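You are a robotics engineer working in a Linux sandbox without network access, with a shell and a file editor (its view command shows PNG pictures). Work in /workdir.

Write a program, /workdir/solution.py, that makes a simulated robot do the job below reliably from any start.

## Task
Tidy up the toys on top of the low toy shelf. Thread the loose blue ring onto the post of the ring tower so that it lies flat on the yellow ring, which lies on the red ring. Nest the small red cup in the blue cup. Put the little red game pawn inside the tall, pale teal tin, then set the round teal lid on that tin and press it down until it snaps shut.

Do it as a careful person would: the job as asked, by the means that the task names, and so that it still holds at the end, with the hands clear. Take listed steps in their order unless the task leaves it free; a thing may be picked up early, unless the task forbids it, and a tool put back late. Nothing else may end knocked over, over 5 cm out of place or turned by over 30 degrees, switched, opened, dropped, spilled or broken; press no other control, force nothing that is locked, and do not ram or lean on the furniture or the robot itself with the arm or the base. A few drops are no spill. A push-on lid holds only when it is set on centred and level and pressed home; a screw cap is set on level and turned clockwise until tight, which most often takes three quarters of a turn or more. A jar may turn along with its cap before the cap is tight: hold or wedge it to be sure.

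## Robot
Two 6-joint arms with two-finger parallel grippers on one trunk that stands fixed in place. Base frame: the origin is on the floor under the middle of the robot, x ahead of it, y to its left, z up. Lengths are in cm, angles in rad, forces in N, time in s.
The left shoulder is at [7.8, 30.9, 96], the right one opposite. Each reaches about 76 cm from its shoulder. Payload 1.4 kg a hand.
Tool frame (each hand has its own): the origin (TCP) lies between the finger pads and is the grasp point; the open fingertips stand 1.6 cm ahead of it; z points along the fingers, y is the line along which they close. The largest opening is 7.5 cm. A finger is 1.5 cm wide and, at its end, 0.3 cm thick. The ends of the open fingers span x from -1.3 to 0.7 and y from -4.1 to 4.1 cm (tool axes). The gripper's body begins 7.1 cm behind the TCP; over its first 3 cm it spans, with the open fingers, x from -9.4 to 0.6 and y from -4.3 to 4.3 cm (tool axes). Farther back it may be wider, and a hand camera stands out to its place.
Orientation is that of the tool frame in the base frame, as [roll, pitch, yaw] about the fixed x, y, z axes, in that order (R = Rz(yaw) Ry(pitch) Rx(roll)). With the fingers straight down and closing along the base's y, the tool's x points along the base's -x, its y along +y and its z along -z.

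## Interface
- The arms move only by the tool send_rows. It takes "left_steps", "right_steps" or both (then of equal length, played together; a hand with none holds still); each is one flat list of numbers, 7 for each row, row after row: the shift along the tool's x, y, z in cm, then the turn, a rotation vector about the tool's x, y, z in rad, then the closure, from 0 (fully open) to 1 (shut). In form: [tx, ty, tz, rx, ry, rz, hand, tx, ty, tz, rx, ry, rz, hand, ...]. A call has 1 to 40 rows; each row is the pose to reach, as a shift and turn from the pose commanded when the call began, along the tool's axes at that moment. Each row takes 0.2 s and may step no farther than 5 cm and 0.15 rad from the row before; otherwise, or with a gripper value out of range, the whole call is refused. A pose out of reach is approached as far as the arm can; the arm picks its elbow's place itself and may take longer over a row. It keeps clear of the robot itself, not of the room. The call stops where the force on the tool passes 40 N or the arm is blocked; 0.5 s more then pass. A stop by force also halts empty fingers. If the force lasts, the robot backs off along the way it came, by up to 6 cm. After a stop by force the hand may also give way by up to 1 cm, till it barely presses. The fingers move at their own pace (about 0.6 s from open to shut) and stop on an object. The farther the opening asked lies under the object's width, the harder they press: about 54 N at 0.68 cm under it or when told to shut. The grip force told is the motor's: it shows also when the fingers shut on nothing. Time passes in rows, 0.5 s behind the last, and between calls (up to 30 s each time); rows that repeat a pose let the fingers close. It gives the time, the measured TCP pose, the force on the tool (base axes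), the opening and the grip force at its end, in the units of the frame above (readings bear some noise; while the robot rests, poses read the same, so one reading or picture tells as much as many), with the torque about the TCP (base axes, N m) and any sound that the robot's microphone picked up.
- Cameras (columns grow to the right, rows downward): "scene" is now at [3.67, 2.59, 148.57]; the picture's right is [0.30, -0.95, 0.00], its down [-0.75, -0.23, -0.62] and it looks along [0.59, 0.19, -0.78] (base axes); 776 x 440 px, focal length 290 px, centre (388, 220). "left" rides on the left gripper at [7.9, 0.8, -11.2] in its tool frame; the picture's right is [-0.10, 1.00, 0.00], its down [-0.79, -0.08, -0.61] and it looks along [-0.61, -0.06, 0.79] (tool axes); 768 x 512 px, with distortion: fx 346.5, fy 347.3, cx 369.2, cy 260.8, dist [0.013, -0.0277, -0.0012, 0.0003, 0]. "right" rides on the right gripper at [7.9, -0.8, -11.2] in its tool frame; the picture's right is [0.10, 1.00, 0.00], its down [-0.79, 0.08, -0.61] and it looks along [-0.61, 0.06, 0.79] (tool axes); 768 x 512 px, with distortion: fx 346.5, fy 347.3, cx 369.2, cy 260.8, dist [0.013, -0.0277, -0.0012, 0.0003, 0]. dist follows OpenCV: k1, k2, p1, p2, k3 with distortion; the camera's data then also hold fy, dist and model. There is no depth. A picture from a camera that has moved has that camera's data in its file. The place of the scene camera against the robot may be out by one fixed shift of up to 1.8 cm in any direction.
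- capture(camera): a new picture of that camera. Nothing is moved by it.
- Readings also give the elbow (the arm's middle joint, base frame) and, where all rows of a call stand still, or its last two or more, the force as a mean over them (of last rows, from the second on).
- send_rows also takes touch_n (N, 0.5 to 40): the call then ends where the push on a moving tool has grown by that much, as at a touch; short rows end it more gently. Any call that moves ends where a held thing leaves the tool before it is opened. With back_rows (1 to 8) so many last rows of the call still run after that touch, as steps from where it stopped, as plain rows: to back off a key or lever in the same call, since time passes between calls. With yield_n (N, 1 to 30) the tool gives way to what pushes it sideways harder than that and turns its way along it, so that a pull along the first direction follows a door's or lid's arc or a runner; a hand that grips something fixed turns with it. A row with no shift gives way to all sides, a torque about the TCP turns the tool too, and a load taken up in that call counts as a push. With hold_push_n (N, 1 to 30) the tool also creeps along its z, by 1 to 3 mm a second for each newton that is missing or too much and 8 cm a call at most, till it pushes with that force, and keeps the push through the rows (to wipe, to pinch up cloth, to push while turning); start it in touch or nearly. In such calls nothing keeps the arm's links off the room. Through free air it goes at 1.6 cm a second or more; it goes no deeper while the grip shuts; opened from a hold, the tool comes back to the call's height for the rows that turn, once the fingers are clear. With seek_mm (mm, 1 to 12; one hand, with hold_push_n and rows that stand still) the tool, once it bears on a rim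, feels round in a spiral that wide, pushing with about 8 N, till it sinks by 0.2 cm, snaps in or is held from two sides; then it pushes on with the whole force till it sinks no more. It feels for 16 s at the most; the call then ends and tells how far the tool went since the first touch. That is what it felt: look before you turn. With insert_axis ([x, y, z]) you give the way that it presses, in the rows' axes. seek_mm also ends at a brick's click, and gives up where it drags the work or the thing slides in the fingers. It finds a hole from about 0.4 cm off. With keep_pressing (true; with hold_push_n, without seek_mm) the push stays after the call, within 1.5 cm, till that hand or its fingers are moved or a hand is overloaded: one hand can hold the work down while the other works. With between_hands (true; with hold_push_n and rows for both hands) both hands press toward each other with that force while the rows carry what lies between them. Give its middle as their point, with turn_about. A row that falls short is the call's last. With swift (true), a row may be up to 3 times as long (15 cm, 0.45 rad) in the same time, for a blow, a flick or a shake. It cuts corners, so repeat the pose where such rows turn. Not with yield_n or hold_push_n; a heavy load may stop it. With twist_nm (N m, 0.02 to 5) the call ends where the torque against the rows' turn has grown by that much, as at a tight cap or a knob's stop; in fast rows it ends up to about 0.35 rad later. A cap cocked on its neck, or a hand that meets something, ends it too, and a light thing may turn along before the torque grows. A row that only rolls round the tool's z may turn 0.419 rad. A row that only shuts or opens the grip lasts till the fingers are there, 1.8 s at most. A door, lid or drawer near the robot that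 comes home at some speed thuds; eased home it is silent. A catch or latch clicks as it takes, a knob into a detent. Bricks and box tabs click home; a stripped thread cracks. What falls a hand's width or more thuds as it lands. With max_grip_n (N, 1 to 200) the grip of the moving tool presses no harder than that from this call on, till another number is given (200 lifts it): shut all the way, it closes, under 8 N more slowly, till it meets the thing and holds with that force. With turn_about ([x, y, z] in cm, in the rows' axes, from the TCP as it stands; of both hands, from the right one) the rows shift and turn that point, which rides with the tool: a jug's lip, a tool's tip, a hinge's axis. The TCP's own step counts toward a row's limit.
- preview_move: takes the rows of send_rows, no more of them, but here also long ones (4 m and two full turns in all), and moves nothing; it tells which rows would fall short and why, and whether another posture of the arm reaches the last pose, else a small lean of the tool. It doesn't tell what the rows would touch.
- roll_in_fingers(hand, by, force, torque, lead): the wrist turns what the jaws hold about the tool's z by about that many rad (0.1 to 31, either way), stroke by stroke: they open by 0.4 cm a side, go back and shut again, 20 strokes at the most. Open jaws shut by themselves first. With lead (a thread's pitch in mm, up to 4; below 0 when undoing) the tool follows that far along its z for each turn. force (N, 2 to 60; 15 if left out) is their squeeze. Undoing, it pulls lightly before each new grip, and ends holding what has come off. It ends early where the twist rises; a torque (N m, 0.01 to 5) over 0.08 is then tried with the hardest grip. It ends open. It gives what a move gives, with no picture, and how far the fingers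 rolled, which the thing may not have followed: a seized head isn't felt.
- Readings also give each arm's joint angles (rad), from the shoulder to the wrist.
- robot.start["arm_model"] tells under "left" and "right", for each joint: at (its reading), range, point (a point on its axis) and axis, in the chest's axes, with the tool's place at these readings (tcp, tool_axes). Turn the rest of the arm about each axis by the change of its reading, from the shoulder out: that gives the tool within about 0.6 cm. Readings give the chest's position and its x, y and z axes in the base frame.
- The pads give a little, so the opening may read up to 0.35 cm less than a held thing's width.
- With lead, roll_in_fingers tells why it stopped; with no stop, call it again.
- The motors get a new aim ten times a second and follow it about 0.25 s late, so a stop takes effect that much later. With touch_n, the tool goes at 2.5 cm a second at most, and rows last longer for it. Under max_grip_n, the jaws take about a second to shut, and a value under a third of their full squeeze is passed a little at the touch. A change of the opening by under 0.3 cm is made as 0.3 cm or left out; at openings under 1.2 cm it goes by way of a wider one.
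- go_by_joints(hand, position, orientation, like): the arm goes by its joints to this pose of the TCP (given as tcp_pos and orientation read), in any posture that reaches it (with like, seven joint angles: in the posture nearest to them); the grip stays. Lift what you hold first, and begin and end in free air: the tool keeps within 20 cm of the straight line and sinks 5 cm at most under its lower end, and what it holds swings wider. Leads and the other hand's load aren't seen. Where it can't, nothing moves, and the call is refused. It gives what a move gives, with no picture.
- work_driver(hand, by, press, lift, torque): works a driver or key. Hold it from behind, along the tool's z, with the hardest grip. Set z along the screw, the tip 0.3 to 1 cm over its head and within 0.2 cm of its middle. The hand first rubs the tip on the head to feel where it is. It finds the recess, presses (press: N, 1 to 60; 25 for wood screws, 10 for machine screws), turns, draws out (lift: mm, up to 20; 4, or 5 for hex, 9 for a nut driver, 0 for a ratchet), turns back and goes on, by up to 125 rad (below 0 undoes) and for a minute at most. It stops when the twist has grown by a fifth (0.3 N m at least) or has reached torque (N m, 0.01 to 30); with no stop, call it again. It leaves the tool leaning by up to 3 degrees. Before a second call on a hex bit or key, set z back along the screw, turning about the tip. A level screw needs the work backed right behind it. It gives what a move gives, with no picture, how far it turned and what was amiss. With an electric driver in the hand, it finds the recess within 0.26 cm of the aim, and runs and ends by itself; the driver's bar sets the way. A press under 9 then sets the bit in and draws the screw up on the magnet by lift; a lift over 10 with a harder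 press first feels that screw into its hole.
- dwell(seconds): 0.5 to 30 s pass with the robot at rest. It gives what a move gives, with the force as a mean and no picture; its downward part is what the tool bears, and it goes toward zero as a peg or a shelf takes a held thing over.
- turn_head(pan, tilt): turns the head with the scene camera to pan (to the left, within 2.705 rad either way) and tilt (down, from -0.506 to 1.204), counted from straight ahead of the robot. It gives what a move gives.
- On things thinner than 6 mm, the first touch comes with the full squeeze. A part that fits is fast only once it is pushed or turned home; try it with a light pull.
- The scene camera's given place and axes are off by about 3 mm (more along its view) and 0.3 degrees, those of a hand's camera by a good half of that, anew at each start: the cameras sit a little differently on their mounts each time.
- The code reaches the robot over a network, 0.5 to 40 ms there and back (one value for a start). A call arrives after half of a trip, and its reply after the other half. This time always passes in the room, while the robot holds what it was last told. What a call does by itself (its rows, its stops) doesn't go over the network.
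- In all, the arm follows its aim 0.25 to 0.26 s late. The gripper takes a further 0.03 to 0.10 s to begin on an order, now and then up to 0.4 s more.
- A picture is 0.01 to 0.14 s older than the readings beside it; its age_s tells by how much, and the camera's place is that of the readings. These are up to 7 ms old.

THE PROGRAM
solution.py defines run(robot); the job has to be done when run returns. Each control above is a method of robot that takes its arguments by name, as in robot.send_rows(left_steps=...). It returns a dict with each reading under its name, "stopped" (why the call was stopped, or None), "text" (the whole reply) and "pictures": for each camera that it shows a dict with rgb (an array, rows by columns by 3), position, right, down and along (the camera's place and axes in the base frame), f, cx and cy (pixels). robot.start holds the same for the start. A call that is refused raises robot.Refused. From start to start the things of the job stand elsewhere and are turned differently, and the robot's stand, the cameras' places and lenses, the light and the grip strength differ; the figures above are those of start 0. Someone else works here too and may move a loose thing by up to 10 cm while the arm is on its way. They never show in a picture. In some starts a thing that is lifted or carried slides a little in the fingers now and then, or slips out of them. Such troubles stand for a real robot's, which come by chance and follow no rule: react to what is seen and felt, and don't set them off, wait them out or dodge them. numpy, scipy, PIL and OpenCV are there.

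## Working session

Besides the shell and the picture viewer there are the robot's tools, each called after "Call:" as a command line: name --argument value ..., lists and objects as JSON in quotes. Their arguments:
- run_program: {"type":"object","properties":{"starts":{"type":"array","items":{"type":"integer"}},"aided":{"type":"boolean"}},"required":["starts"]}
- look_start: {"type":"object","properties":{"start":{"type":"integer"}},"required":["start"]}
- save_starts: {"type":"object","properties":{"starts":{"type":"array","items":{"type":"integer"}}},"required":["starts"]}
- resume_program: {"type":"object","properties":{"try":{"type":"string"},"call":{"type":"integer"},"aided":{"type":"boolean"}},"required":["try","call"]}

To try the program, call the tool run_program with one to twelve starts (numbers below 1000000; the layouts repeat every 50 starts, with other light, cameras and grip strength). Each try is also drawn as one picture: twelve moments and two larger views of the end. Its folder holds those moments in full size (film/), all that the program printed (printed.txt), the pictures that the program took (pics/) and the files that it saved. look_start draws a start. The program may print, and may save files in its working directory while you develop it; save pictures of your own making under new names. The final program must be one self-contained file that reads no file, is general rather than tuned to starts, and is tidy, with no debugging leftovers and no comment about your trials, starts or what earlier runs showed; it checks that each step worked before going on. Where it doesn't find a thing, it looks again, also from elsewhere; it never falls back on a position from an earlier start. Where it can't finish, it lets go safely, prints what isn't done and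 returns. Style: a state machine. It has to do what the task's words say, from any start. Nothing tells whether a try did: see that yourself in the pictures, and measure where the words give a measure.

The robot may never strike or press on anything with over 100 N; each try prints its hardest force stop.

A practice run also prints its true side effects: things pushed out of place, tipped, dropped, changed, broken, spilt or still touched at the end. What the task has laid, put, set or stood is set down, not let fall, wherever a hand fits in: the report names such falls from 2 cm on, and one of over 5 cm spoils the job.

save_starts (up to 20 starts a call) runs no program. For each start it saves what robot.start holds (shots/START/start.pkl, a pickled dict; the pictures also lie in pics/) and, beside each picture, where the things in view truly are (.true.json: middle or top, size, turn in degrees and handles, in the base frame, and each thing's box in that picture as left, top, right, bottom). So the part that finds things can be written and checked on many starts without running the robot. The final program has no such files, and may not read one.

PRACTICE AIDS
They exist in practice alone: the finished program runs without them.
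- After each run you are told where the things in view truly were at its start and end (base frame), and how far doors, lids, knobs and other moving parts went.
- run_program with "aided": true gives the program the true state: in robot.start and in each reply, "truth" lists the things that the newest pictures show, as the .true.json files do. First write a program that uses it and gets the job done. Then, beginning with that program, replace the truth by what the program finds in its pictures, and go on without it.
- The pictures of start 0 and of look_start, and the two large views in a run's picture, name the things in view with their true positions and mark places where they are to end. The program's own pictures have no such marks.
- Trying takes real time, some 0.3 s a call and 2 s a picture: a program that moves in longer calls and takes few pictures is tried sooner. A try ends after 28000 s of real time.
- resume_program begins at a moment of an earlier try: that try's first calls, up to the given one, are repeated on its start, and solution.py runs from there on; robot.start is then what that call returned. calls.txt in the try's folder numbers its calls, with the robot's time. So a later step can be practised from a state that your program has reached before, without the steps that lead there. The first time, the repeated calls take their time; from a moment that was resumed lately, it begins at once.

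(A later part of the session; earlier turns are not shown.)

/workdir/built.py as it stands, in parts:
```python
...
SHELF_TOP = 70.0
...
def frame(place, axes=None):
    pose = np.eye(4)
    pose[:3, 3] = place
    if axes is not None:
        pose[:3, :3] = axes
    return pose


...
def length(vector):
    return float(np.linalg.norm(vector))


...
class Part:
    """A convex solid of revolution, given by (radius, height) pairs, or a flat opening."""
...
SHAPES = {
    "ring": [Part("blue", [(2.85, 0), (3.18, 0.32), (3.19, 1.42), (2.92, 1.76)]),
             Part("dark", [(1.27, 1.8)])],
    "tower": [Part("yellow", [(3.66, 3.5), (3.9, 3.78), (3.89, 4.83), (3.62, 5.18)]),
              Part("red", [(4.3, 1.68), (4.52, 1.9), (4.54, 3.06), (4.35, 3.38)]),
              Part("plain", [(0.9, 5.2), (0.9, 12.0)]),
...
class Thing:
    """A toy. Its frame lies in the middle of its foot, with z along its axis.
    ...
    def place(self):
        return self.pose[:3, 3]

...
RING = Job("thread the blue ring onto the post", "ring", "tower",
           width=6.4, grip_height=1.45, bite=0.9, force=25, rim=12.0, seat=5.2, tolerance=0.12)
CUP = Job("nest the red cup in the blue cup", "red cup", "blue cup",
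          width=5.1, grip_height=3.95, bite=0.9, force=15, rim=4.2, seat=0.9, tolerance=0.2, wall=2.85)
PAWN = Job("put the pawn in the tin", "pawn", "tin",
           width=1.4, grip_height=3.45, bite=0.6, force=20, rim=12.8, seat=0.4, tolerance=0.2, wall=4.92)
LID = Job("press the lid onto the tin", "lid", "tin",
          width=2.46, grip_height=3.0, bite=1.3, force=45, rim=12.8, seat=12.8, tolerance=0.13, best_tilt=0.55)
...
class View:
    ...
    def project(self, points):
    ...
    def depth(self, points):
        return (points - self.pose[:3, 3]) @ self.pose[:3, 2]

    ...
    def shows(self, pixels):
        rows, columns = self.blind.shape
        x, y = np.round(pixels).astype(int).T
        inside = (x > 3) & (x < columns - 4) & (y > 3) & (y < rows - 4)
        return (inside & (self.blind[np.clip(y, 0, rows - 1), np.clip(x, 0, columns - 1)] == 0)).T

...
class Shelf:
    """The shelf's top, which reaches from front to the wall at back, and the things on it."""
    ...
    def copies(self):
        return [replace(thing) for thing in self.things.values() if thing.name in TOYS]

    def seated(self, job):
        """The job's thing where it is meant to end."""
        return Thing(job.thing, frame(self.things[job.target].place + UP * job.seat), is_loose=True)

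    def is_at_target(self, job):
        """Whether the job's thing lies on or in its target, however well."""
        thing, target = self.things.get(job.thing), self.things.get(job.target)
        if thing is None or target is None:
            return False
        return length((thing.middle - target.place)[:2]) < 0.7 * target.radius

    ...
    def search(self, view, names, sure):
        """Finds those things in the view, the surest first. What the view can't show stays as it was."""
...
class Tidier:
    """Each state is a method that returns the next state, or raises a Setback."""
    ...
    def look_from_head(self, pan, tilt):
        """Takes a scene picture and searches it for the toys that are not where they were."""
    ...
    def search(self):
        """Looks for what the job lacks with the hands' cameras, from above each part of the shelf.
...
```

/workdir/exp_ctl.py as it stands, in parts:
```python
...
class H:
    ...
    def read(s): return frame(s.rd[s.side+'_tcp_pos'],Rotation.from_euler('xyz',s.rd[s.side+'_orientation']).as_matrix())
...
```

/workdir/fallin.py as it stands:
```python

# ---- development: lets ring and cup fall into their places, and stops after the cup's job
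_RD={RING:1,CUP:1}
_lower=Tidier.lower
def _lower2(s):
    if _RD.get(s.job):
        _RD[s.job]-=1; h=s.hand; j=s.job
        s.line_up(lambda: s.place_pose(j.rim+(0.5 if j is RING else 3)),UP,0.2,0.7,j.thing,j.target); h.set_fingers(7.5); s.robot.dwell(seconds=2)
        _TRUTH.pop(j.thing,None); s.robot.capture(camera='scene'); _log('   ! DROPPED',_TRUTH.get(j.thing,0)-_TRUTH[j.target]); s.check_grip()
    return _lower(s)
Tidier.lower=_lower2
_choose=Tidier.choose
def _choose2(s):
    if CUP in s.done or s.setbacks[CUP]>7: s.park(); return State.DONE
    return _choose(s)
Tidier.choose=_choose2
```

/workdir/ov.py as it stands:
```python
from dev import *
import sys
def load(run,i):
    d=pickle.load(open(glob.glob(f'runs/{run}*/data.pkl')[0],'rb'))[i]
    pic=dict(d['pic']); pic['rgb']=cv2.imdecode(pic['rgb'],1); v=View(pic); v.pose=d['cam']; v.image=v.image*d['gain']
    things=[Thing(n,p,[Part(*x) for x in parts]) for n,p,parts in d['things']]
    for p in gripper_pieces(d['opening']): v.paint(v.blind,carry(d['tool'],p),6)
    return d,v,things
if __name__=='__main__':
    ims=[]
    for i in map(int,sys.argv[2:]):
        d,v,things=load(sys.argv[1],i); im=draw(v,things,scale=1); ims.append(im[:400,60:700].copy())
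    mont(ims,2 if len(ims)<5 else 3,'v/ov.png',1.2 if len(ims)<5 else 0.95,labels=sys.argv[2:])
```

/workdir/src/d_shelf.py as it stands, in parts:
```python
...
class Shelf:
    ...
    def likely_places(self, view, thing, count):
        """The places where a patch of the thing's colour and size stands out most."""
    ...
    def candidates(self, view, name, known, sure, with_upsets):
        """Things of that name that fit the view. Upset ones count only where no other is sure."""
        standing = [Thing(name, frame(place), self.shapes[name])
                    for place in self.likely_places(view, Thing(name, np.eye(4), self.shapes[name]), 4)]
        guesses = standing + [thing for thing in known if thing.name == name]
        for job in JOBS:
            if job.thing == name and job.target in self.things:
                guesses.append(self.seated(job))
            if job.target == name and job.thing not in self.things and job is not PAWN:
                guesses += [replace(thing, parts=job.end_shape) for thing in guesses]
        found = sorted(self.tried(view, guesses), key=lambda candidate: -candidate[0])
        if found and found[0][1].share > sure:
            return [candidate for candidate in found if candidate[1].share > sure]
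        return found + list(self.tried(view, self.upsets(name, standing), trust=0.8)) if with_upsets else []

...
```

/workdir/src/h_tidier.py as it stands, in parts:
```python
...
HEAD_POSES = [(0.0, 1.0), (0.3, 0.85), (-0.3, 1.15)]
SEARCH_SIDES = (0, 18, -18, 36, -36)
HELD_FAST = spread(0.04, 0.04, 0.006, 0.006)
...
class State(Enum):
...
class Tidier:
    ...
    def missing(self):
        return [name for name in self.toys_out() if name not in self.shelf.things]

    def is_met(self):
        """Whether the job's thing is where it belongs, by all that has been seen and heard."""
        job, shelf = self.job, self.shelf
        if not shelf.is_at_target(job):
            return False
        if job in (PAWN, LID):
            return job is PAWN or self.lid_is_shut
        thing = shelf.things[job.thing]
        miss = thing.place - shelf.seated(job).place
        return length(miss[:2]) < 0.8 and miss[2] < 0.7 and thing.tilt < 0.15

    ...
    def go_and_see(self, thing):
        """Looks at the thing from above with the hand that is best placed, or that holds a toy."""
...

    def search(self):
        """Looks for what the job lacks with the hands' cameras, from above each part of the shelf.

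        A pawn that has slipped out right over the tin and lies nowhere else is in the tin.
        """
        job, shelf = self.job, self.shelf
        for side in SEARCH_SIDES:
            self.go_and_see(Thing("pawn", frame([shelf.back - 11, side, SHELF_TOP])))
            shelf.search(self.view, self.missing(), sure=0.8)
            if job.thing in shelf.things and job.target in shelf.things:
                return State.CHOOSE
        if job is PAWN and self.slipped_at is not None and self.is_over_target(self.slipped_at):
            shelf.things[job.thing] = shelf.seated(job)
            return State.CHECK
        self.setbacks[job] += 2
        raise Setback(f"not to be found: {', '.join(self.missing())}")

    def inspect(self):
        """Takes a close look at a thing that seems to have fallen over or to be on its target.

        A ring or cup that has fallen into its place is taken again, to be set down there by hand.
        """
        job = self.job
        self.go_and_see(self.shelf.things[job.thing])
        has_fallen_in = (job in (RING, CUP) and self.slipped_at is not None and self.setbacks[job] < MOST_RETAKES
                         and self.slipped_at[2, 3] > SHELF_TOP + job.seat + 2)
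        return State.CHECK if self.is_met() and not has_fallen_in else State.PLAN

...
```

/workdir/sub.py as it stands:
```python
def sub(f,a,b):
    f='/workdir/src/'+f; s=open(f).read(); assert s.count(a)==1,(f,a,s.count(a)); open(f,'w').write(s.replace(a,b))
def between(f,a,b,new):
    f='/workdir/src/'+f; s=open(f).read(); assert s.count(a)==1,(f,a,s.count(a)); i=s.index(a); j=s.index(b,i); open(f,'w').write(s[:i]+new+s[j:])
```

View /workdir/v/a.png

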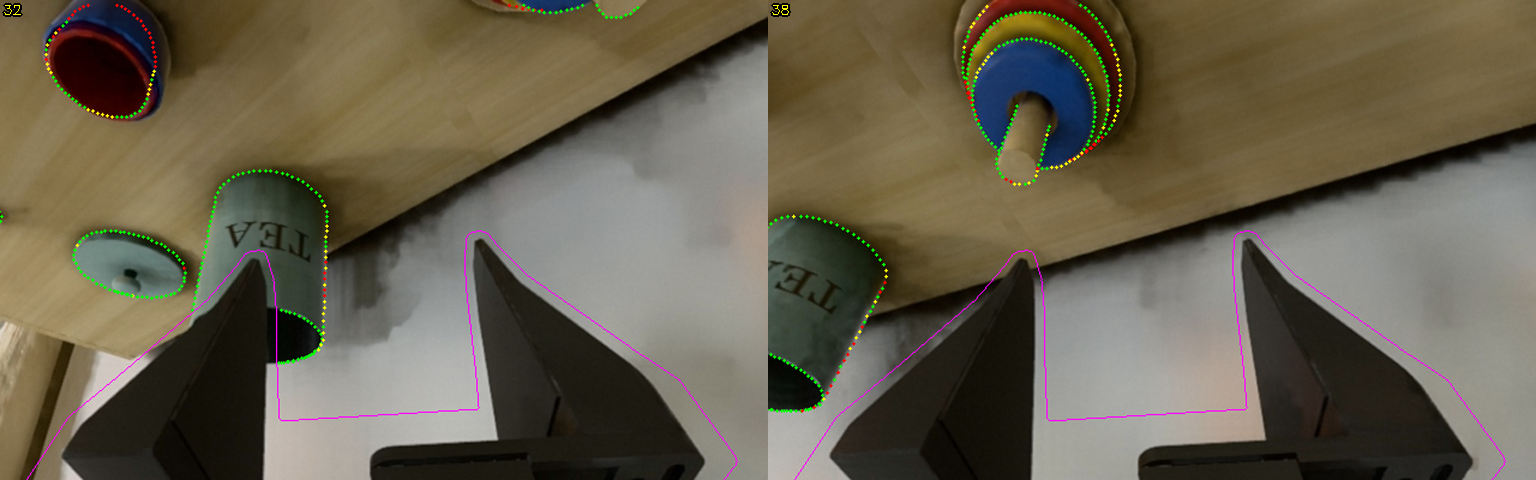

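View /workdir/v/ov.png

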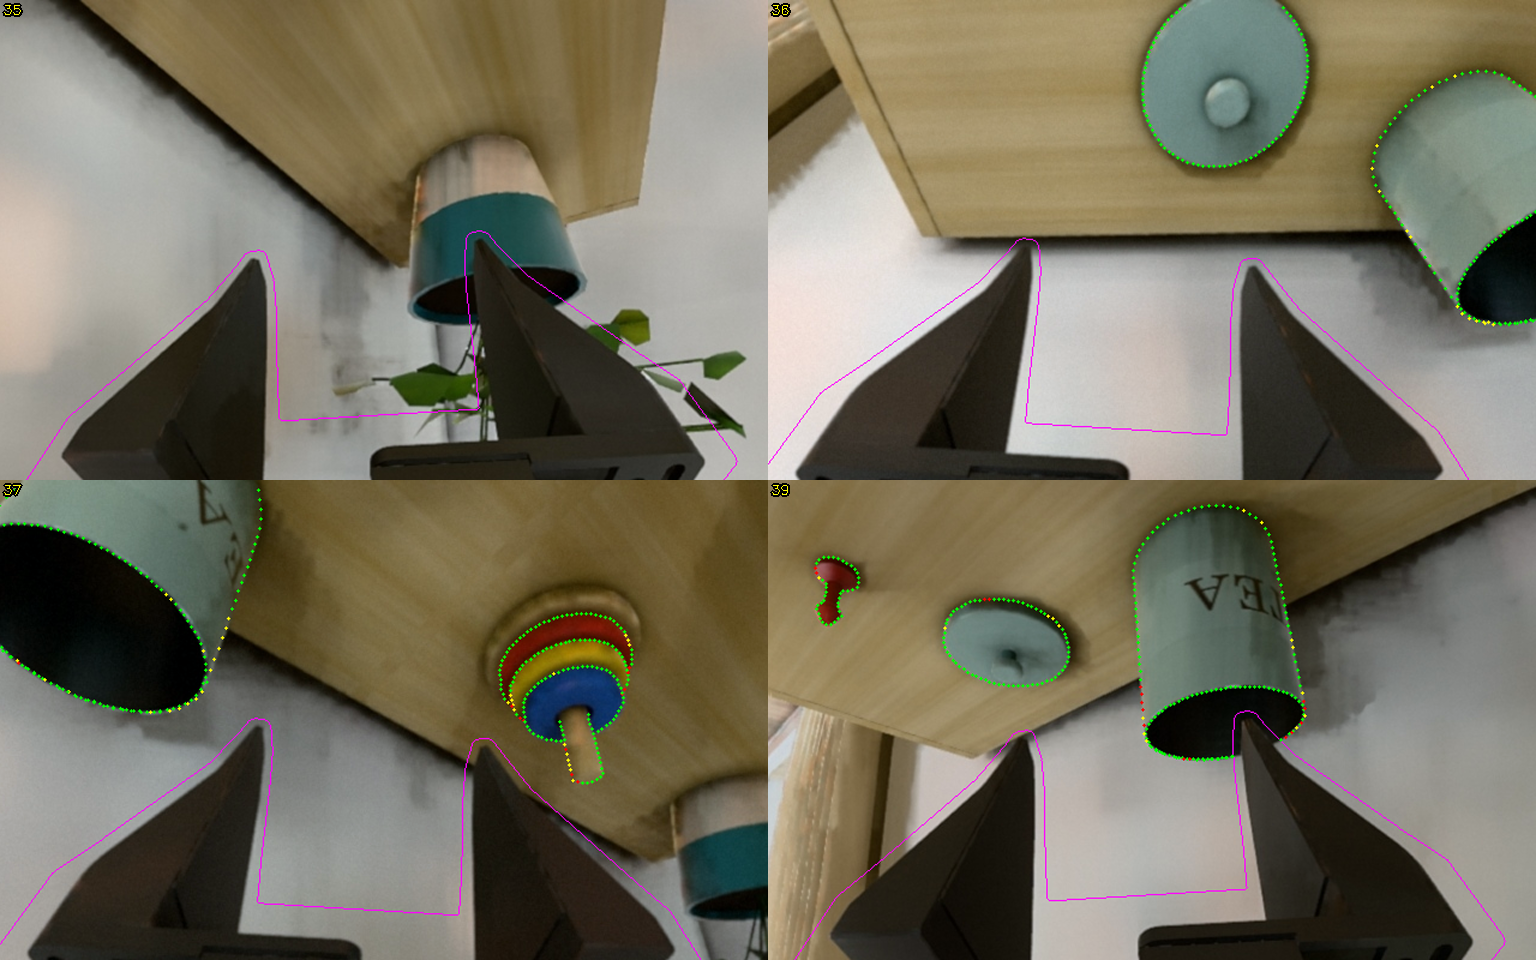

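```bash
cd /workdir && cat runs/030_start13/pics/095_scene.json | head -c 900; echo; head -5 runs/030_start13/calls.txt; grep -n scene runs/030_start13/calls.txt | head -3; ls runs | tr '\n' ' '
```

```text
{"position": [3.34, 0.02, 147.76], "right": [0.0023, -1.0, 0.0], "down": [-0.8413, -0.0019, -0.5406], "along": [0.5406, 0.0012, -0.8413], "f": 340.6, "cx": 388.0, "cy": 220.0, "age_s": 0.119}
1 0.8 s go_by_joints
2 2.5 s send_rows
3 5.2 s send_rows
4 5.8 s go_by_joints
5 8.2 s send_rows
002_start1 004_start8 005_start8 006_start29 007_start0 007_start1 007_start10 007_start12 007_start13 007_start14 007_start22 007_start29 007_start3 007_start35 007_start38 007_start5 008_start8 009_start8 010_start8 011_start17 011_start3 012_start17 012_start3 013_start12 013_start17 013_start3 013_start8 014_start12 014_start13 014_start16 014_start17 014_start5 014_start8 015_start16 015_start17 016_start17 016_start20 016_start26 016_start3 016_start33 016_start9 017_start0 017_start10 017_start17 017_start19 017_start35 017_start9 018_start0 019_start0 019_start19 020_start0 021_start0 022_start0 022_start10 022_start14 022_start19 022_start29 022_start35 023_start0 023_start10 023_start14 023_start15 023_start19 023_start23 023_start25 023_start29 023_start32 023_start35 023_start39 023_start9 024_start1 024_start11 024_start2 024_start4 024_start6 024_start7 025_start1 025_start11 025_start13 025_start2 025_start20 025_start4 025_start6 025_start7 026_start12 026_start16 026_start18 026_start21 026_start22 026_start3 026_start5 026_start8 027_start16 027_start24 027_start26 027_start27 027_start28 027_start3 027_start30 027_start31 027_start33 027_start34 027_start36 027_start5 028_start0 028_start14 028_start19 028_start23 028_start32 028_start39 029_start50 029_start53 029_start55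 029_start58 029_start62 029_start66 029_start67 029_start68 029_start71 029_start72 029_start74 029_start76 030_start1 030_start13 030_start20 030_start29 030_start4 030_start9 
```

```bash
cd /workdir && cat > t_nest.py <<'EOF'
from ov import *
import os,re,time
def cases():
    for r in sorted(glob.glob('runs/02[3459]_*')):
        if not os.path.exists(r+'/data.pkl'): continue
        D=pickle.load(open(r+'/data.pkl','rb'))
        idx=[i for i,d in enumerate(D) if any(n=='blue cup' and len(p)==2 for n,_,p in d['things'])]
        if not idx: continue
        t={int(l.split()[0]):float(l.split()[1]) for l in open(r+'/calls.txt') if l[0].isdigit()}
        d=D[idx[0]]
        sc=[f for f in sorted(glob.glob(r+'/pics/*_scene.png')) if int(os.path.basename(f)[:3]) in t and t[int(os.path.basename(f)[:3])]<d['t']]
        yield r,D,idx,sc[-1]
def shelf_of(d):
    sh=Shelf.__new__(Shelf); sh.back=d['back']; sh.front=sh.back-31; sh.shapes=dict(SHAPES); sh.gains={}
    sh.things={n:Thing(n,p,[Part(*x) for x in parts]) for n,p,parts in d['things']}
    sh.things['tower'].parts=sh.shapes['tower']=RING.end_shape
    sh.things['blue cup'].parts=SHAPES['blue cup']; return sh
class R:
    def turn_head(s,**k): pass
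    def capture(s,**k): return {'pictures':{'scene':s.pic}}
def verdict(sh,ref):
    b,r=sh.things.get('blue cup'),sh.things.get('red cup')
    if b is None or length(b.place-ref)>1.5: return 'noblue'+('+red' if r else '')
    if r is None: return 'nored'
    if not sh.is_at_target(CUP): return 'elsewhere'
    m=r.place-sh.seated(CUP).place
    return 'met' if length(m[:2])<0.8 and m[2]<0.7 and r.tilt<0.15 else 'at'
if __name__=='__main__':
  C={k:Counter() for k in ('scene known','scene unknown','hand known','hand unknown')}; bad=[]
  for r,D,idx,sc in cases():
    o=[]
    for known in (1,0):
        sh=shelf_of(D[idx[0]]); ref=sh.things['blue cup'].place.copy(); sh.things.pop('red cup',None); sh.things['plant']=Thing('plant',frame([50,60,70]))
        if not known: del sh.things['blue cup']
        T=Tidier.__new__(Tidier); T.robot=R(); T.robot.pic={**json.load(open(sc[:-3]+'json')),'rgb':cv2.imread(sc)[...,::-1]}; T.shelf=sh; T.done={RING}; T.job=CUP; T.grip=None
        T.look_from_head(0,0); v=verdict(sh,ref); o.append(v); C['scene '+('known' if known else 'unknown')][v]+=1
    n=0
    for i in [idx[0]-1]+idx:
        d=D[i]
        if d['held'] or n>2 or not any(x[0]=='blue cup' for x in d['things']): continue
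        _,v,_=load(r[5:]+'/',i); sh=shelf_of(d); b=sh.things['blue cup']; ref=b.place.copy()
        if not v.shows(v.project(b.points)).all() or v.depth(b.place)<5: continue
        n+=1
        for known in (1,0):
            sh=shelf_of(d); sh.things.pop('red cup',None)
            if not known: del sh.things['blue cup']
            sh.search(v,['red cup']+['blue cup']*(not known),0.8); w=verdict(sh,ref); o.append(w); C['hand '+('known' if known else 'unknown')][w]+=1
    print(r,o,flush=True)
  for k,c in C.items(): print(k,dict(c))
EOF
sed -i "s#glob.glob(f'runs/{run}\*/data.pkl')\[0\]#(glob.glob(f'runs/{run}/data.pkl')+glob.glob(f'runs/{run}*/data.pkl'))[0]#" ov.py; time python t_nest.py
```

```text
runs/023_start0 ['elsewhere', 'elsewhere', 'met', 'met']
runs/023_start10 ['elsewhere', 'elsewhere']
runs/023_start14 ['elsewhere', 'elsewhere', 'met', 'noblue', 'met', 'met', 'met', 'met']
runs/023_start15 ['elsewhere', 'elsewhere', 'met', 'nored', 'met', 'noblue']
runs/023_start19 ['elsewhere', 'elsewhere', 'met', 'met', 'met', 'met']
runs/023_start23 ['elsewhere', 'elsewhere', 'met', 'met', 'met', 'met', 'met', 'nored']
runs/023_start25 ['elsewhere', 'elsewhere', 'met', 'noblue+red', 'met', 'noblue', 'met', 'met']
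runs/023_start29 ['elsewhere', 'elsewhere']
runs/023_start32 ['elsewhere', 'elsewhere', 'met', 'noblue', 'met', 'met', 'met', 'met']
runs/023_start35 ['elsewhere', 'elsewhere', 'met', 'nored', 'met', 'nored', 'met', 'nored']
runs/023_start39 ['elsewhere', 'elsewhere', 'met', 'met', 'met', 'met', 'met', 'met']
runs/023_start9 ['elsewhere', 'elsewhere']
runs/024_start1 ['elsewhere', 'elsewhere', 'met', 'noblue+red', 'met', 'nored', 'met', 'noblue']
runs/024_start11 ['elsewhere', 'elsewhere', 'met', 'met', 'met', 'met', 'met', 'met']
runs/024_start2 ['elsewhere', 'elsewhere', 'met', 'noblue+red', 'met', 'nored', 'met', 'nored']
runs/024_start4 ['elsewhere', 'elsewhere']
runs/024_start6 ['elsewhere', 'elsewhere', 'met', 'noblue+red']
runs/024_start7 ['elsewhere', 'elsewhere', 'met', 'noblue+red', 'met', 'nored', 'met', 'nored']
runs/025_start1 ['elsewhere', 'elsewhere', 'met', 'met', 'met', 'met', 'met', 'met']
runs/025_start11 ['elsewhere', 'elsewhere', 'met', 'nored', 'met', 'nored', 'met', 'nored']
runs/025_start13 ['elsewhere', 'elsewhere', 'met', 'met', 'met', 'noblue+red', 'met', 'nored']
runs/025_start2 ['elsewhere', 'elsewhere', 'met', 'nored', 'met', 'nored', 'met', 'nored']
runs/025_start20 ['elsewhere', 'elsewhere', 'met', 'met', 'met', 'nored', 'met', 'nored']
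runs/025_start4 ['elsewhere', 'elsewhere', 'met', 'met', 'met', 'met']
runs/025_start6 ['elsewhere', 'elsewhere']
runs/025_start7 ['elsewhere', 'elsewhere', 'met', 'nored', 'met', 'noblue+red', 'met', 'nored']
runs/029_start50 ['elsewhere', 'elsewhere', 'met', 'met']
runs/029_start53 ['elsewhere', 'elsewhere', 'met', 'noblue+red']
runs/029_start55 ['elsewhere', 'elsewhere', 'met', 'met', 'met', 'met', 'met', 'met']
runs/029_start58 ['elsewhere', 'elsewhere', 'met', 'noblue+red', 'met', 'met', 'met', 'met']
runs/029_start62 ['elsewhere', 'elsewhere']
runs/029_start66 ['elsewhere', 'elsewhere', 'met', 'noblue+red', 'met', 'noblue', 'met', 'met']
runs/029_start67 ['elsewhere', 'elsewhere', 'met', 'at', 'met', 'met', 'met', 'met']
runs/029_start68 ['elsewhere', 'elsewhere', 'met', 'met', 'met', 'met', 'met', 'met']
runs/029_start71 ['elsewhere', 'elsewhere', 'met', 'nored', 'met', 'nored']
runs/029_start72 ['elsewhere', 'elsewhere', 'met', 'noblue', 'met', 'noblue', 'met', 'met']
runs/029_start74 ['elsewhere', 'elsewhere', 'met', 'noblue+red', 'met', 'nored']
runs/029_start76 ['elsewhere', 'elsewhere']
scene known {'elsewhere': 38}
scene unknown {'elsewhere': 38}
hand known {'met': 80}
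hand unknown {'met': 36, 'noblue': 8, 'nored': 24, 'noblue+red': 11, 'at': 1}
real	0m55.288s
user	0m54.867s
sys	0m0.422s
```

```bash
cd /workdir && python - <<'EOF'
s=open('t_nest.py').read()
s=s.replace("""        sc=[f for f in sorted(glob.glob(r+'/pics/*_scene.png')) if int(os.path.basename(f)[:3]) in t and t[int(os.path.basename(f)[:3])]<d['t']]
""","""        sc=sorted(glob.glob(r+'/pics/*_scene.png'))
""")
s=s.replace("sh=shelf_of(D[idx[0]]); ref","sh=shelf_of(D[-1]); [sh.things.pop(n,None) for n in ('lid','pawn')]; sh.things['tin'].parts=sh.shapes['tin']=LID.end_shape; ref").replace("T.done={RING}","T.done={RING,PAWN,LID}")
open('t_nest.py','w').write(s)
EOF
time python t_nest.py | tail -4
```

```text
Traceback (most recent call last):
  File "/workdir/t_nest.py", line 33, in <module>
    sh=shelf_of(D[-1]); [sh.things.pop(n,None) for n in ('lid','pawn')]; sh.things['tin'].parts=sh.shapes['tin']=LID.end_shape; ref=sh.things['blue cup'].place.copy(); sh.things.pop('red cup',None); sh.things['plant']=Thing('plant',frame([50,60,70]))
                                                                         ~~~~~~~~~^^^^^^^
KeyError: 'tin'

real	0m0.360s
user	0m0.480s
sys	0m0.039s
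```

```bash
cd /workdir && python - <<'EOF'
s=open('t_nest.py').read()
s=s.replace("""        if not idx: continue
""","""        if not idx or 'NOT' in open(r+'/printed.txt').read() or 'tin' not in [x[0] for x in D[-1]['things']]: continue
""")
open('t_nest.py','w').write(s)
EOF
time python t_nest.py | tail -4
```

```text
scene known {'nored': 29, 'noblue+red': 3}
scene unknown {'nored': 14, 'noblue+red': 18}
hand known {'met': 67}
hand unknown {'noblue': 8, 'met': 31, 'nored': 18, 'noblue+red': 9, 'at': 1}
real	0m59.154s
user	0m58.951s
sys	0m0.332s
```

```bash
cd /workdir && cp -r src src_v5 && python - <<'EOF'
from sub import *
between('b_tasks.py','    @property\n    def end_shape','\n\nRING =','''    @property
    def top_parts(self):
        """What shows of the seated thing, in the target's frame."""
        parts = [Part(part.look, [(radius, max(height + self.seat, self.rim if self.wall else 0))
                                  for radius, height in part.profile]) for part in SHAPES[self.thing]]
        return [part for part in parts if np.ptp(part.heights) > 0]

    @property
    def end_shape(self):
        return SHAPES[self.target] + self.top_parts
''')
EOF
cat sub.py; sed -n 28,52p src/b_tasks.py
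```

```text
def sub(f,a,b):
    f='/workdir/src/'+f; s=open(f).read(); assert s.count(a)==1,(f,a,s.count(a)); open(f,'w').write(s.replace(a,b))
def between(f,a,b,new):
    f='/workdir/src/'+f; s=open(f).read(); assert s.count(a)==1,(f,a,s.count(a)); i=s.index(a); j=s.index(b,i); open(f,'w').write(s[:i]+new+s[j:])
    @property
    def opening(self):
        return min(self.width + 2.4, FULL_OPENING)

    @property
    def release_opening(self):
        return min(self.width + 1.0, FULL_OPENING) if self.wall else self.opening

    @property
    def top_parts(self):
        """What shows of the seated thing, in the target's frame."""
        parts = [Part(part.look, [(radius, max(height + self.seat, self.rim if self.wall else 0))
                                  for radius, height in part.profile]) for part in SHAPES[self.thing]]
        return [part for part in parts if np.ptp(part.heights) > 0]

    @property
    def end_shape(self):
        return SHAPES[self.target] + self.top_parts


RING = Job("thread the blue ring onto the post", "ring", "tower",
           width=6.4, grip_height=1.45, bite=0.9, force=25, rim=12.0, seat=5.2, tolerance=0.12)
CUP = Job("nest the red cup in the blue cup", "red cup", "blue cup",
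          width=5.1, grip_height=3.95, bite=0.9, force=15, rim=4.2, seat=0.9, tolerance=0.2, wall=2.85)
PAWN = Job("put the pawn in the tin", "pawn", "tin",
```

```bash
cd /workdir && python - <<'EOF'
from sub import *
between('b_tasks.py','    @property\n    def top_parts','\n\nRING =','''    def top_parts(self, lift=0.0):
        """What shows of the thing once it is seated, raised by lift."""
        parts = []
        for part in SHAPES[self.thing]:
            heights = np.unique(np.maximum(part.heights, self.rim - self.seat if self.wall else 0))
            if len(heights) > 1:
                parts.append(Part(part.look, np.c_[np.interp(heights, part.heights, part.radii), heights + lift]))
        return parts

    @property
    def end_shape(self):
        return SHAPES[self.target] + self.top_parts(self.seat)
''')
sub('d_shelf.py','''                guesses.append(self.seated(job))
            if job.target == name and job.thing not in self.things and job is not PAWN:
                guesses += [replace(thing, parts=job.end_shape) for thing in guesses]
''','''                guesses.append(replace(self.seated(job), parts=job.top_parts()))
            if job.target == name and job.thing not in self.things and (top := job.top_parts(job.seat)):
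                places = self.likely_places(view, Thing(name, np.eye(4), top), 2) + [guess.place for guess in guesses]
                guesses += [Thing(name, frame(place), job.end_shape) for place in places]
''')
EOF
time python t_nest.py | tail -40
```

```text
runs/023_start10 ['met', 'met']
runs/023_start14 ['met', 'met', 'met', 'nored', 'met', 'nored', 'met', 'met']
runs/023_start15 ['met', 'met', 'met', 'nored', 'met', 'nored']
runs/023_start19 ['met', 'met', 'met', 'met', 'met', 'met']
runs/023_start23 ['met', 'met', 'met', 'nored', 'met', 'met', 'met', 'met']
runs/023_start25 ['nored', 'met', 'met', 'nored', 'met', 'nored', 'met', 'nored']
runs/023_start29 ['nored', 'met']
runs/023_start32 ['met', 'met', 'met', 'nored', 'met', 'met', 'met', 'met']
runs/023_start35 ['met', 'met', 'met', 'nored', 'met', 'nored', 'met', 'nored']
runs/023_start39 ['met', 'met', 'met', 'met', 'met', 'met', 'met', 'met']
runs/023_start9 ['met', 'met']
runs/024_start1 ['met', 'met', 'met', 'nored', 'met', 'nored', 'met', 'nored']
runs/024_start6 ['nored', 'met', 'at', 'nored']
runs/024_start7 ['met', 'met', 'at', 'nored', 'met', 'nored', 'met', 'nored']
runs/025_start1 ['nored', 'met', 'met', 'nored', 'met', 'nored', 'met', 'met']
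runs/025_start11 ['met', 'met', 'met', 'nored', 'met', 'nored', 'met', 'nored']
runs/025_start13 ['nored', 'met', 'met', 'met', 'met', 'nored', 'met', 'met']
runs/025_start2 ['met', 'met', 'met', 'nored', 'met', 'nored', 'met', 'nored']
runs/025_start4 ['nored', 'met', 'met', 'nored', 'met', 'met']
runs/025_start6 ['met', 'met']
runs/029_start50 ['nored', 'met', 'met', 'met']
runs/029_start53 ['met', 'met', 'met', 'nored']
runs/029_start55 ['met', 'met', 'met', 'met', 'met', 'met', 'met', 'met']
runs/029_start58 ['met', 'met', 'met', 'nored', 'met', 'met', 'met', 'met']
runs/029_start62 ['met', 'met']
runs/029_start66 ['met', 'met', 'met', 'nored', 'met', 'met', 'met', 'met']
runs/029_start67 ['met', 'met', 'met', 'at', 'met', 'met', 'met', 'met']
runs/029_start68 ['met', 'met', 'met', 'nored', 'met', 'met', 'met', 'met']
runs/029_start71 ['met', 'met', 'at', 'nored', 'met', 'nored']
runs/029_start72 ['met', 'met', 'met', 'nored', 'met', 'nored', 'met', 'met']
runs/029_start74 ['met', 'met', 'at', 'noblue+red', 'met', 'nored']
runs/029_start76 ['met', 'met']
scene known {'met': 25, 'nored': 7}
scene unknown {'met': 32}
hand known {'met': 63, 'at': 4}
hand unknown {'nored': 38, 'met': 27, 'at': 1, 'noblue+red': 1}
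real	0m55.349s
user	0m55.187s
sys	0m0.278s
```

```bash
cd /workdir && sed -i "s/else 'at'$/else 'at %s %.2f'%(m,r.tilt)/" t_nest.py && python t_nest.py | grep "at \[" | cut -c1-250 | head; grep -h -B3 "^ *[0-9.]* CHECK" runs/02[39]_*/log.txt | grep " rel " | awk '{print}' | cut -c8-110 | head -70
```

```text
runs/024_start6 ['nored', 'met', 'at [-0.25  0.27  0.78] 0.08', 'nored']
runs/024_start7 ['met', 'met', 'at [-0.24  0.28  0.73] 0.08', 'nored', 'met', 'nored', 'met', 'nored']
runs/029_start67 ['met', 'met', 'met', 'at [ 1.29 -1.13 -1.37] 0.06', 'met', 'met', 'met', 'met']
runs/029_start71 ['met', 'met', 'at [-0.28 -0.41  0.75] 0.09', 'nored', 'met', 'nored']
runs/029_start74 ['met', 'met', 'at [-0.32  0.24  0.82] 0.08', 'noblue+red', 'met', 'nored']
hand known {'met': 63, 'at [-0.25  0.27  0.78] 0.08': 1, 'at [-0.24  0.28  0.73] 0.08': 1, 'at [-0.28 -0.41  0.75] 0.09': 1, 'at [-0.32  0.24  0.82] 0.08': 1}
hand unknown {'nored': 38, 'met': 27, 'at [ 1.29 -1.13 -1.37] 0.06': 1, 'noblue+red': 1}
       rel [0.   0.06 5.19] lean [ 0.3 -0.2] T0 L grip [ 4.03 -0.05  8.11] true [0.  0.  5.2 0. ]
       rel [-0.15 -0.11  1.14] lean [-2. -0.] T2 L grip [ 5.98 -0.79 10.13] true [0.  0.  0.9 1. ]
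       rel [ 0.2  -0.04  0.4 ] lean [0. 0.] T0 L grip [18.49  0.07 11.47] true [3.  1.  0.4 0. ]
       rel [-0.22  0.02  5.21] lean [-0.  -0.1] T0 L grip [4.26 0.   7.62] true [-0.2  0.   5.2  0. ]
       rel [-0.23  0.09  0.96] lean [-2.2  1.3] T3 L grip [7.73 0.21 8.35] true [0.  0.  0.9 0. ]
       rel [-0.    0.06  0.4 ] lean [0. 0.] T0 L grip [16.72  0.13 13.8 ] true [2.  0.4 0.4 0. ]
       rel [ 0.38  0.14 12.8 ] lean [-1.  -1.4] T2 L grip [ 5.34 -0.03  6.61] true [ 0.   0.  12.8  0. 
       rel [-0.27  0.17  5.21] lean [ 0.2 -0.2] T0 L grip [4.48 0.   7.38] true [-0.3  0.1  5.2  0. ]
       rel [-0.22 -0.03  0.95] lean [-1.6 -1.2] T2 L grip [7.58 0.17 8.48] true [0.  0.  0.9 0. ]
       rel [-0.04  0.    0.4 ] lean [0. 0.] T0 L grip [14.92 -0.16 15.78] true [2.  0.4 0.4 0. ]
       rel [-1.35 -0.37 12.85] lean [-0.6  0.2] T1 L grip [ 5.52 -0.    7.65] true [ 0.   0.  12.8  0. 
       rel [-0.18  0.05  5.18] lean [-0.1  0.4] T0 L grip [3.61 0.12 7.96] true [-0.2  0.1  5.2  0. ]
       rel [ 0.09 -0.06  0.85] lean [-1.7  1.3] T2 L grip [8.15 0.09 8.08] true [0.  0.  0.9 0. ]
       rel [-0.06  0.02  0.4 ] lean [0. 0.] T0 L grip [10.59  0.13 18.76] true [2.3 0.2 0.4 0. ]
       rel [-0.04  0.02 12.82] lean [-0.8  0.3] T1 L grip [2.74 0.12 8.29] true [ 0.   0.  12.8  0. ]
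       rel [-0.23  0.02  5.17] lean [0.1 0.3] T0 L grip [ 2.9  -0.05  7.71] true [-0.3  0.   5.2  0. ]
       rel [-0.09  0.03  0.95] lean [-1.8  0.8] T2 L grip [ 7.1  -0.24  8.98] true [0.  0.  0.9 0. ]
       rel [-0.04  0.    0.4 ] lean [0. 0.] T0 L grip [17.73  0.03 11.7 ] true [2.7 1.2 0.4 0. ]
       rel [-0.01  0.14 12.93] lean [-0.7 -0.4] T1 L grip [ 4.61 -0.02  6.75] true [ 0.   0.  12.8  0. 
       rel [-0.3   0.06  5.18] lean [ 0.1 -0.2] T0 L grip [4.29 0.02 7.68] true [-0.3  0.1  5.2  0. ]
       rel [ 0.04 -0.05  1.07] lean [-3.5  2.4] T4 L grip [ 8.14 -0.06  9.06] true [0.  0.  1.1 0. ]
       rel [ 0.11 -0.21  0.4 ] lean [0. 0.] T0 L grip [17.72 -0.13 11.96] true [2.6 1.  0.4 0. ]
       rel [ 0.03 -0.05 12.82] lean [-1.  -0.9] T1 L grip [5.34 0.35 6.04] true [ 0.   0.  12.8  0. ]
       rel [-0.1   0.03  5.23] lean [ 0.3 -0. ] T0 L grip [3.48 0.03 8.48] true [-0.1  0.   5.2  0. ]
       rel [-0.38  0.42  1.41] lean [-5.3 -0.1] T5 L grip [ 3.53  0.18 10.41] true [0.  0.  0.9 0. ]
       rel [0.04 0.01 0.4 ] lean [0. 0.] T0 L grip [16.96  0.07 13.56] true [2.1 1.1 0.4 0. ]
       rel [ 0.31  0.13 12.76] lean [-0.7 -0.3] T1 L grip [4.86 0.05 6.68] true [ 0.   0.  12.8  0. ]
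       rel [-0.25  0.03  5.22] lean [-0.6 -0.2] T1 L grip [3.47 0.08 7.98] true [-0.3  0.   5.2  0. ]
       rel [ 0.08 -0.03  0.9 ] lean [-2.1  1.9] T3 L grip [8.06 0.21 8.4 ] true [0.  0.  0.9 0. ]
       rel [-0.13 -0.15  0.4 ] lean [0. 0.] T0 L grip [15.81 -0.04 15.22] true [2.7 0.9 0.4 0. ]
       rel [ 0.18  0.03 12.86] lean [-0.6 -0.4] T1 L grip [4.05 0.09 7.77] true [ 0.   0.  12.8  0. ]
       rel [-0.17  0.02  5.22] lean [0.1 0.2] T0 L grip [3.41 0.03 7.83] true [-0.2  0.   5.2  0. ]
       rel [-0.34  0.3   1.15] lean [-2.4  3.6] T4 L grip [7.73 0.01 8.39] true [-0.1  0.   0.9  0. ]
       rel [-0.05  0.14  0.4 ] lean [0. 0.] T0 L grip [12.41  0.16 17.79] true [1.9 0.9 0.4 0. ]
       rel [ 0.18  0.03 12.81] lean [-0.7 -0.5] T1 L grip [5.23 0.32 7.64] true [ 0.   0.  12.8  0. ]
       rel [-0.06  0.06  5.2 ] lean [0. 0.] T0 L grip [3.08 0.01 7.79] true [-0.1  0.   5.2  0. ]
       rel [-0.07  0.03  1.3 ] lean [-0.3 -0. ] T0 L grip [ 8.02 -0.19  8.62] true [0.  0.  1.2 0. ]
       rel [-0.05 -0.15  0.4 ] lean [0. 0.] T0 L grip [16.59  0.08 12.74] true [2.9 0.8 0.4 0. ]
       rel [ 0.19 -0.03 12.85] lean [-1.  -0.7] T1 L grip [ 4.77 -0.    6.23] true [ 0.   0.  12.8  0. 
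       rel [-0.13 -0.01  5.19] lean [-0.1 -0. ] T0 L grip [ 3.75 -0.02  8.07] true [ -0.2   0.    5.2 1
       rel [0.04 0.03 0.91] lean [-1.5  0.6] T2 L grip [ 7.35 -0.51  9.  ] true [0.  0.  0.9 0. ]
       rel [-0.02 -0.01  0.4 ] lean [0. 0.] T0 L grip [15.71 -0.02 14.44] true [2.6 1.  0.4 0. ]
       rel [ 0.47  0.13 12.88] lean [-1.4 -0.8] T2 L grip [ 3.42 -0.44  7.01] true [ 0.   0.  12.8  0. 
       rel [-0.09 -0.07  5.2 ] lean [-0.3 -0.1] T0 L grip [3.1  0.04 8.05] true [-0.1 -0.1  5.2  0. ]
       rel [-0.44  0.31  1.22] lean [-3.7  3.9] T5 L grip [6.96 0.08 8.86] true [0.  0.  0.9 0. ]
       rel [-0.01  0.04  0.4 ] lean [0. 0.] T0 L grip [17.14  0.5  14.38] true [3.1 1.1 0.4 0. ]
       rel [ 0.3   0.14 12.79] lean [-1.1 -0.8] T1 L grip [5.13 0.31 7.34] true [ 0.   0.  12.8  0. ]
       rel [ 0.   -0.03  5.2 ] lean [-0.1 -0.2] T0 L grip [4.44 0.03 7.6 ] true [0.  0.  5.2 0. ]
       rel [ 0.14 -0.13  0.85] lean [0.6 1. ] T1 L grip [8.12 0.04 8.39] true [0.  0.  0.9 0. ]
       rel [ 0.05 -0.01  0.4 ] lean [0. 0.] T0 L grip [18.41  0.14 10.65] true [3.  0.8 0.4 0. ]
       rel [ 0.46 -0.03 12.84] lean [-0.2 -0.6] T1 L grip [6.   0.02 7.03] true [ 0.   0.  12.8  0. ]
       rel [-0.14  0.04  5.18] lean [-0.6 -0. ] T1 L grip [3.15 0.03 8.05] true [-0.2  0.   5.2  0. ]
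       rel [ 0.02 -0.02  1.15] lean [-1.1  1.3] T2 L grip [ 7.39 -0.01  8.41] true [0.  0.  1.1 1. ]
       rel [-0.01  0.12  0.4 ] lean [0. 0.] T0 L grip [15.62  0.41 15.08] true [2.9 1.3 0.4 0. ]
       rel [ 0.15  0.19 12.86] lean [-1.  -0.2] T1 L grip [5.36 0.09 7.89] true [ 0.   0.  12.8  0. ]
       rel [-0.11  0.04  5.2 ] lean [ 0.1 -0. ] T0 L grip [4.07 0.01 7.81] true [-0.1  0.   5.2  0. ]
       rel [-0.07  0.07  0.91] lean [-2.4  1.2] T3 L grip [ 7.34 -0.11  8.91] true [ 0.  -0.1  0.9  0. 
       rel [ 0.   -0.11  0.4 ] lean [0. 0.] T0 L grip [15.8  -0.1  15.06] true [2.4 0.7 0.4 0. ]
       rel [ 0.13  0.05 12.86] lean [-0.4  0.5] T1 L grip [5.21 0.12 7.81] true [ 0.   0.  12.8  0. ]
       rel [-0.25  0.08  5.2 ] lean [-0.  0.] T0 L grip [3.22 0.02 7.94] true [-0.3  0.1  5.2  0. ]
       rel [-0.32  0.43  1.4 ] lean [-2.7  4.8] T6 L grip [ 5.44 -0.05 10.14] true [0.  0.  0.9 0. ]
       rel [-0.05  0.05  0.4 ] lean [0. 0.] T0 L grip [15.33  0.22 14.52] true [3.  0.  0.4 0. ]
       rel [ 0.2   0.18 12.97] lean [-0.7 -0.5] T1 L grip [4.88 0.26 7.85] true [ 0.   0.  12.8  0. ]
       rel [-0.09 -0.08  5.21] lean [0.2 0.1] T0 L grip [ 4.18 -0.07  7.69] true [-0.1 -0.1  5.2  0. ]
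       rel [-0.12  0.07  1.25] lean [ 0.1 -0.9] T1 L grip [6.9  0.07 9.06] true [0.1 0.  1.1 3. ]
       rel [-0.07  0.1   0.4 ] lean [0. 0.] T0 L grip [17.63  0.02 12.68] true [ 2.4 -1.3  0.4  0. ]
       rel [ 0.42  0.4  13.01] lean [-0.5 -0.4] T1 L grip [5.56 0.43 7.16] true [ 0.   0.  12.8  0. ]
       rel [-0.    0.02  5.19] lean [-0.1 -0.1] T0 L grip [3.13 0.09 7.92] true [-0.1  0.   5.2  0. ]
       rel [-0.19  0.33  1.48] lean [-7.   4.2] T8 L grip [ 2.68  0.   10.14] true [0.  0.  0.9 0. ]
       rel [0.04 0.02 0.4 ] lean [0. 0.] T0 L grip [ 9.87  0.37 17.47] true [2.6 0.1 0.4 0. ]
```

```bash
cd /workdir && python - <<'EOF'
from sub import *
sub('h_tidier.py','length(miss[:2]) < 0.8 and miss[2] < 0.7 and thing.tilt < 0.15','length(miss[:2]) < 1.0 and miss[2] < 1.1 and thing.tilt < 0.25')
sub('h_tidier.py','SEARCH_SIDES = (0, 18, -18, 36, -36)','SEARCH_SPOTS = [(depth, side) for side in (0, 18, 36, -18, -36) for depth in (9, 20)]')
between('h_tidier.py','    def search(self):','        if job is PAWN and self.slipped_at','''    def search(self):
        """Looks for what the job lacks with the hands' cameras: at its target, then all over the shelf.

        A pawn that has slipped out right over the tin and lies nowhere else is in the tin.
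        """
        job, shelf = self.job, self.shelf
        spots = [Thing("pawn", frame([shelf.front + depth, side, SHELF_TOP])) for depth, side in SEARCH_SPOTS]
        for spot in [thing for thing in shelf.copies() if thing.name == job.target] + spots:
            self.go_and_see(spot)
            shelf.search(self.view, self.missing(), sure=0.8)
            if job.thing in shelf.things and job.target in shelf.things:
                return State.CHOOSE
''')
sub('h_tidier.py','''        A ring or cup that has fallen into its place is taken again, to be set down there by hand.
''','''        A ring that has fallen down the post is taken again, to be laid there by hand. A cup that has
        fallen into the other is left, for it is wedged and would draw that one along.
''')
sub('h_tidier.py','job in (RING, CUP) and self.slipped_at','job is RING and self.slipped_at')
EOF
./mk.sh hooks.py fallin.py
```

```text
1834 solution.py
```

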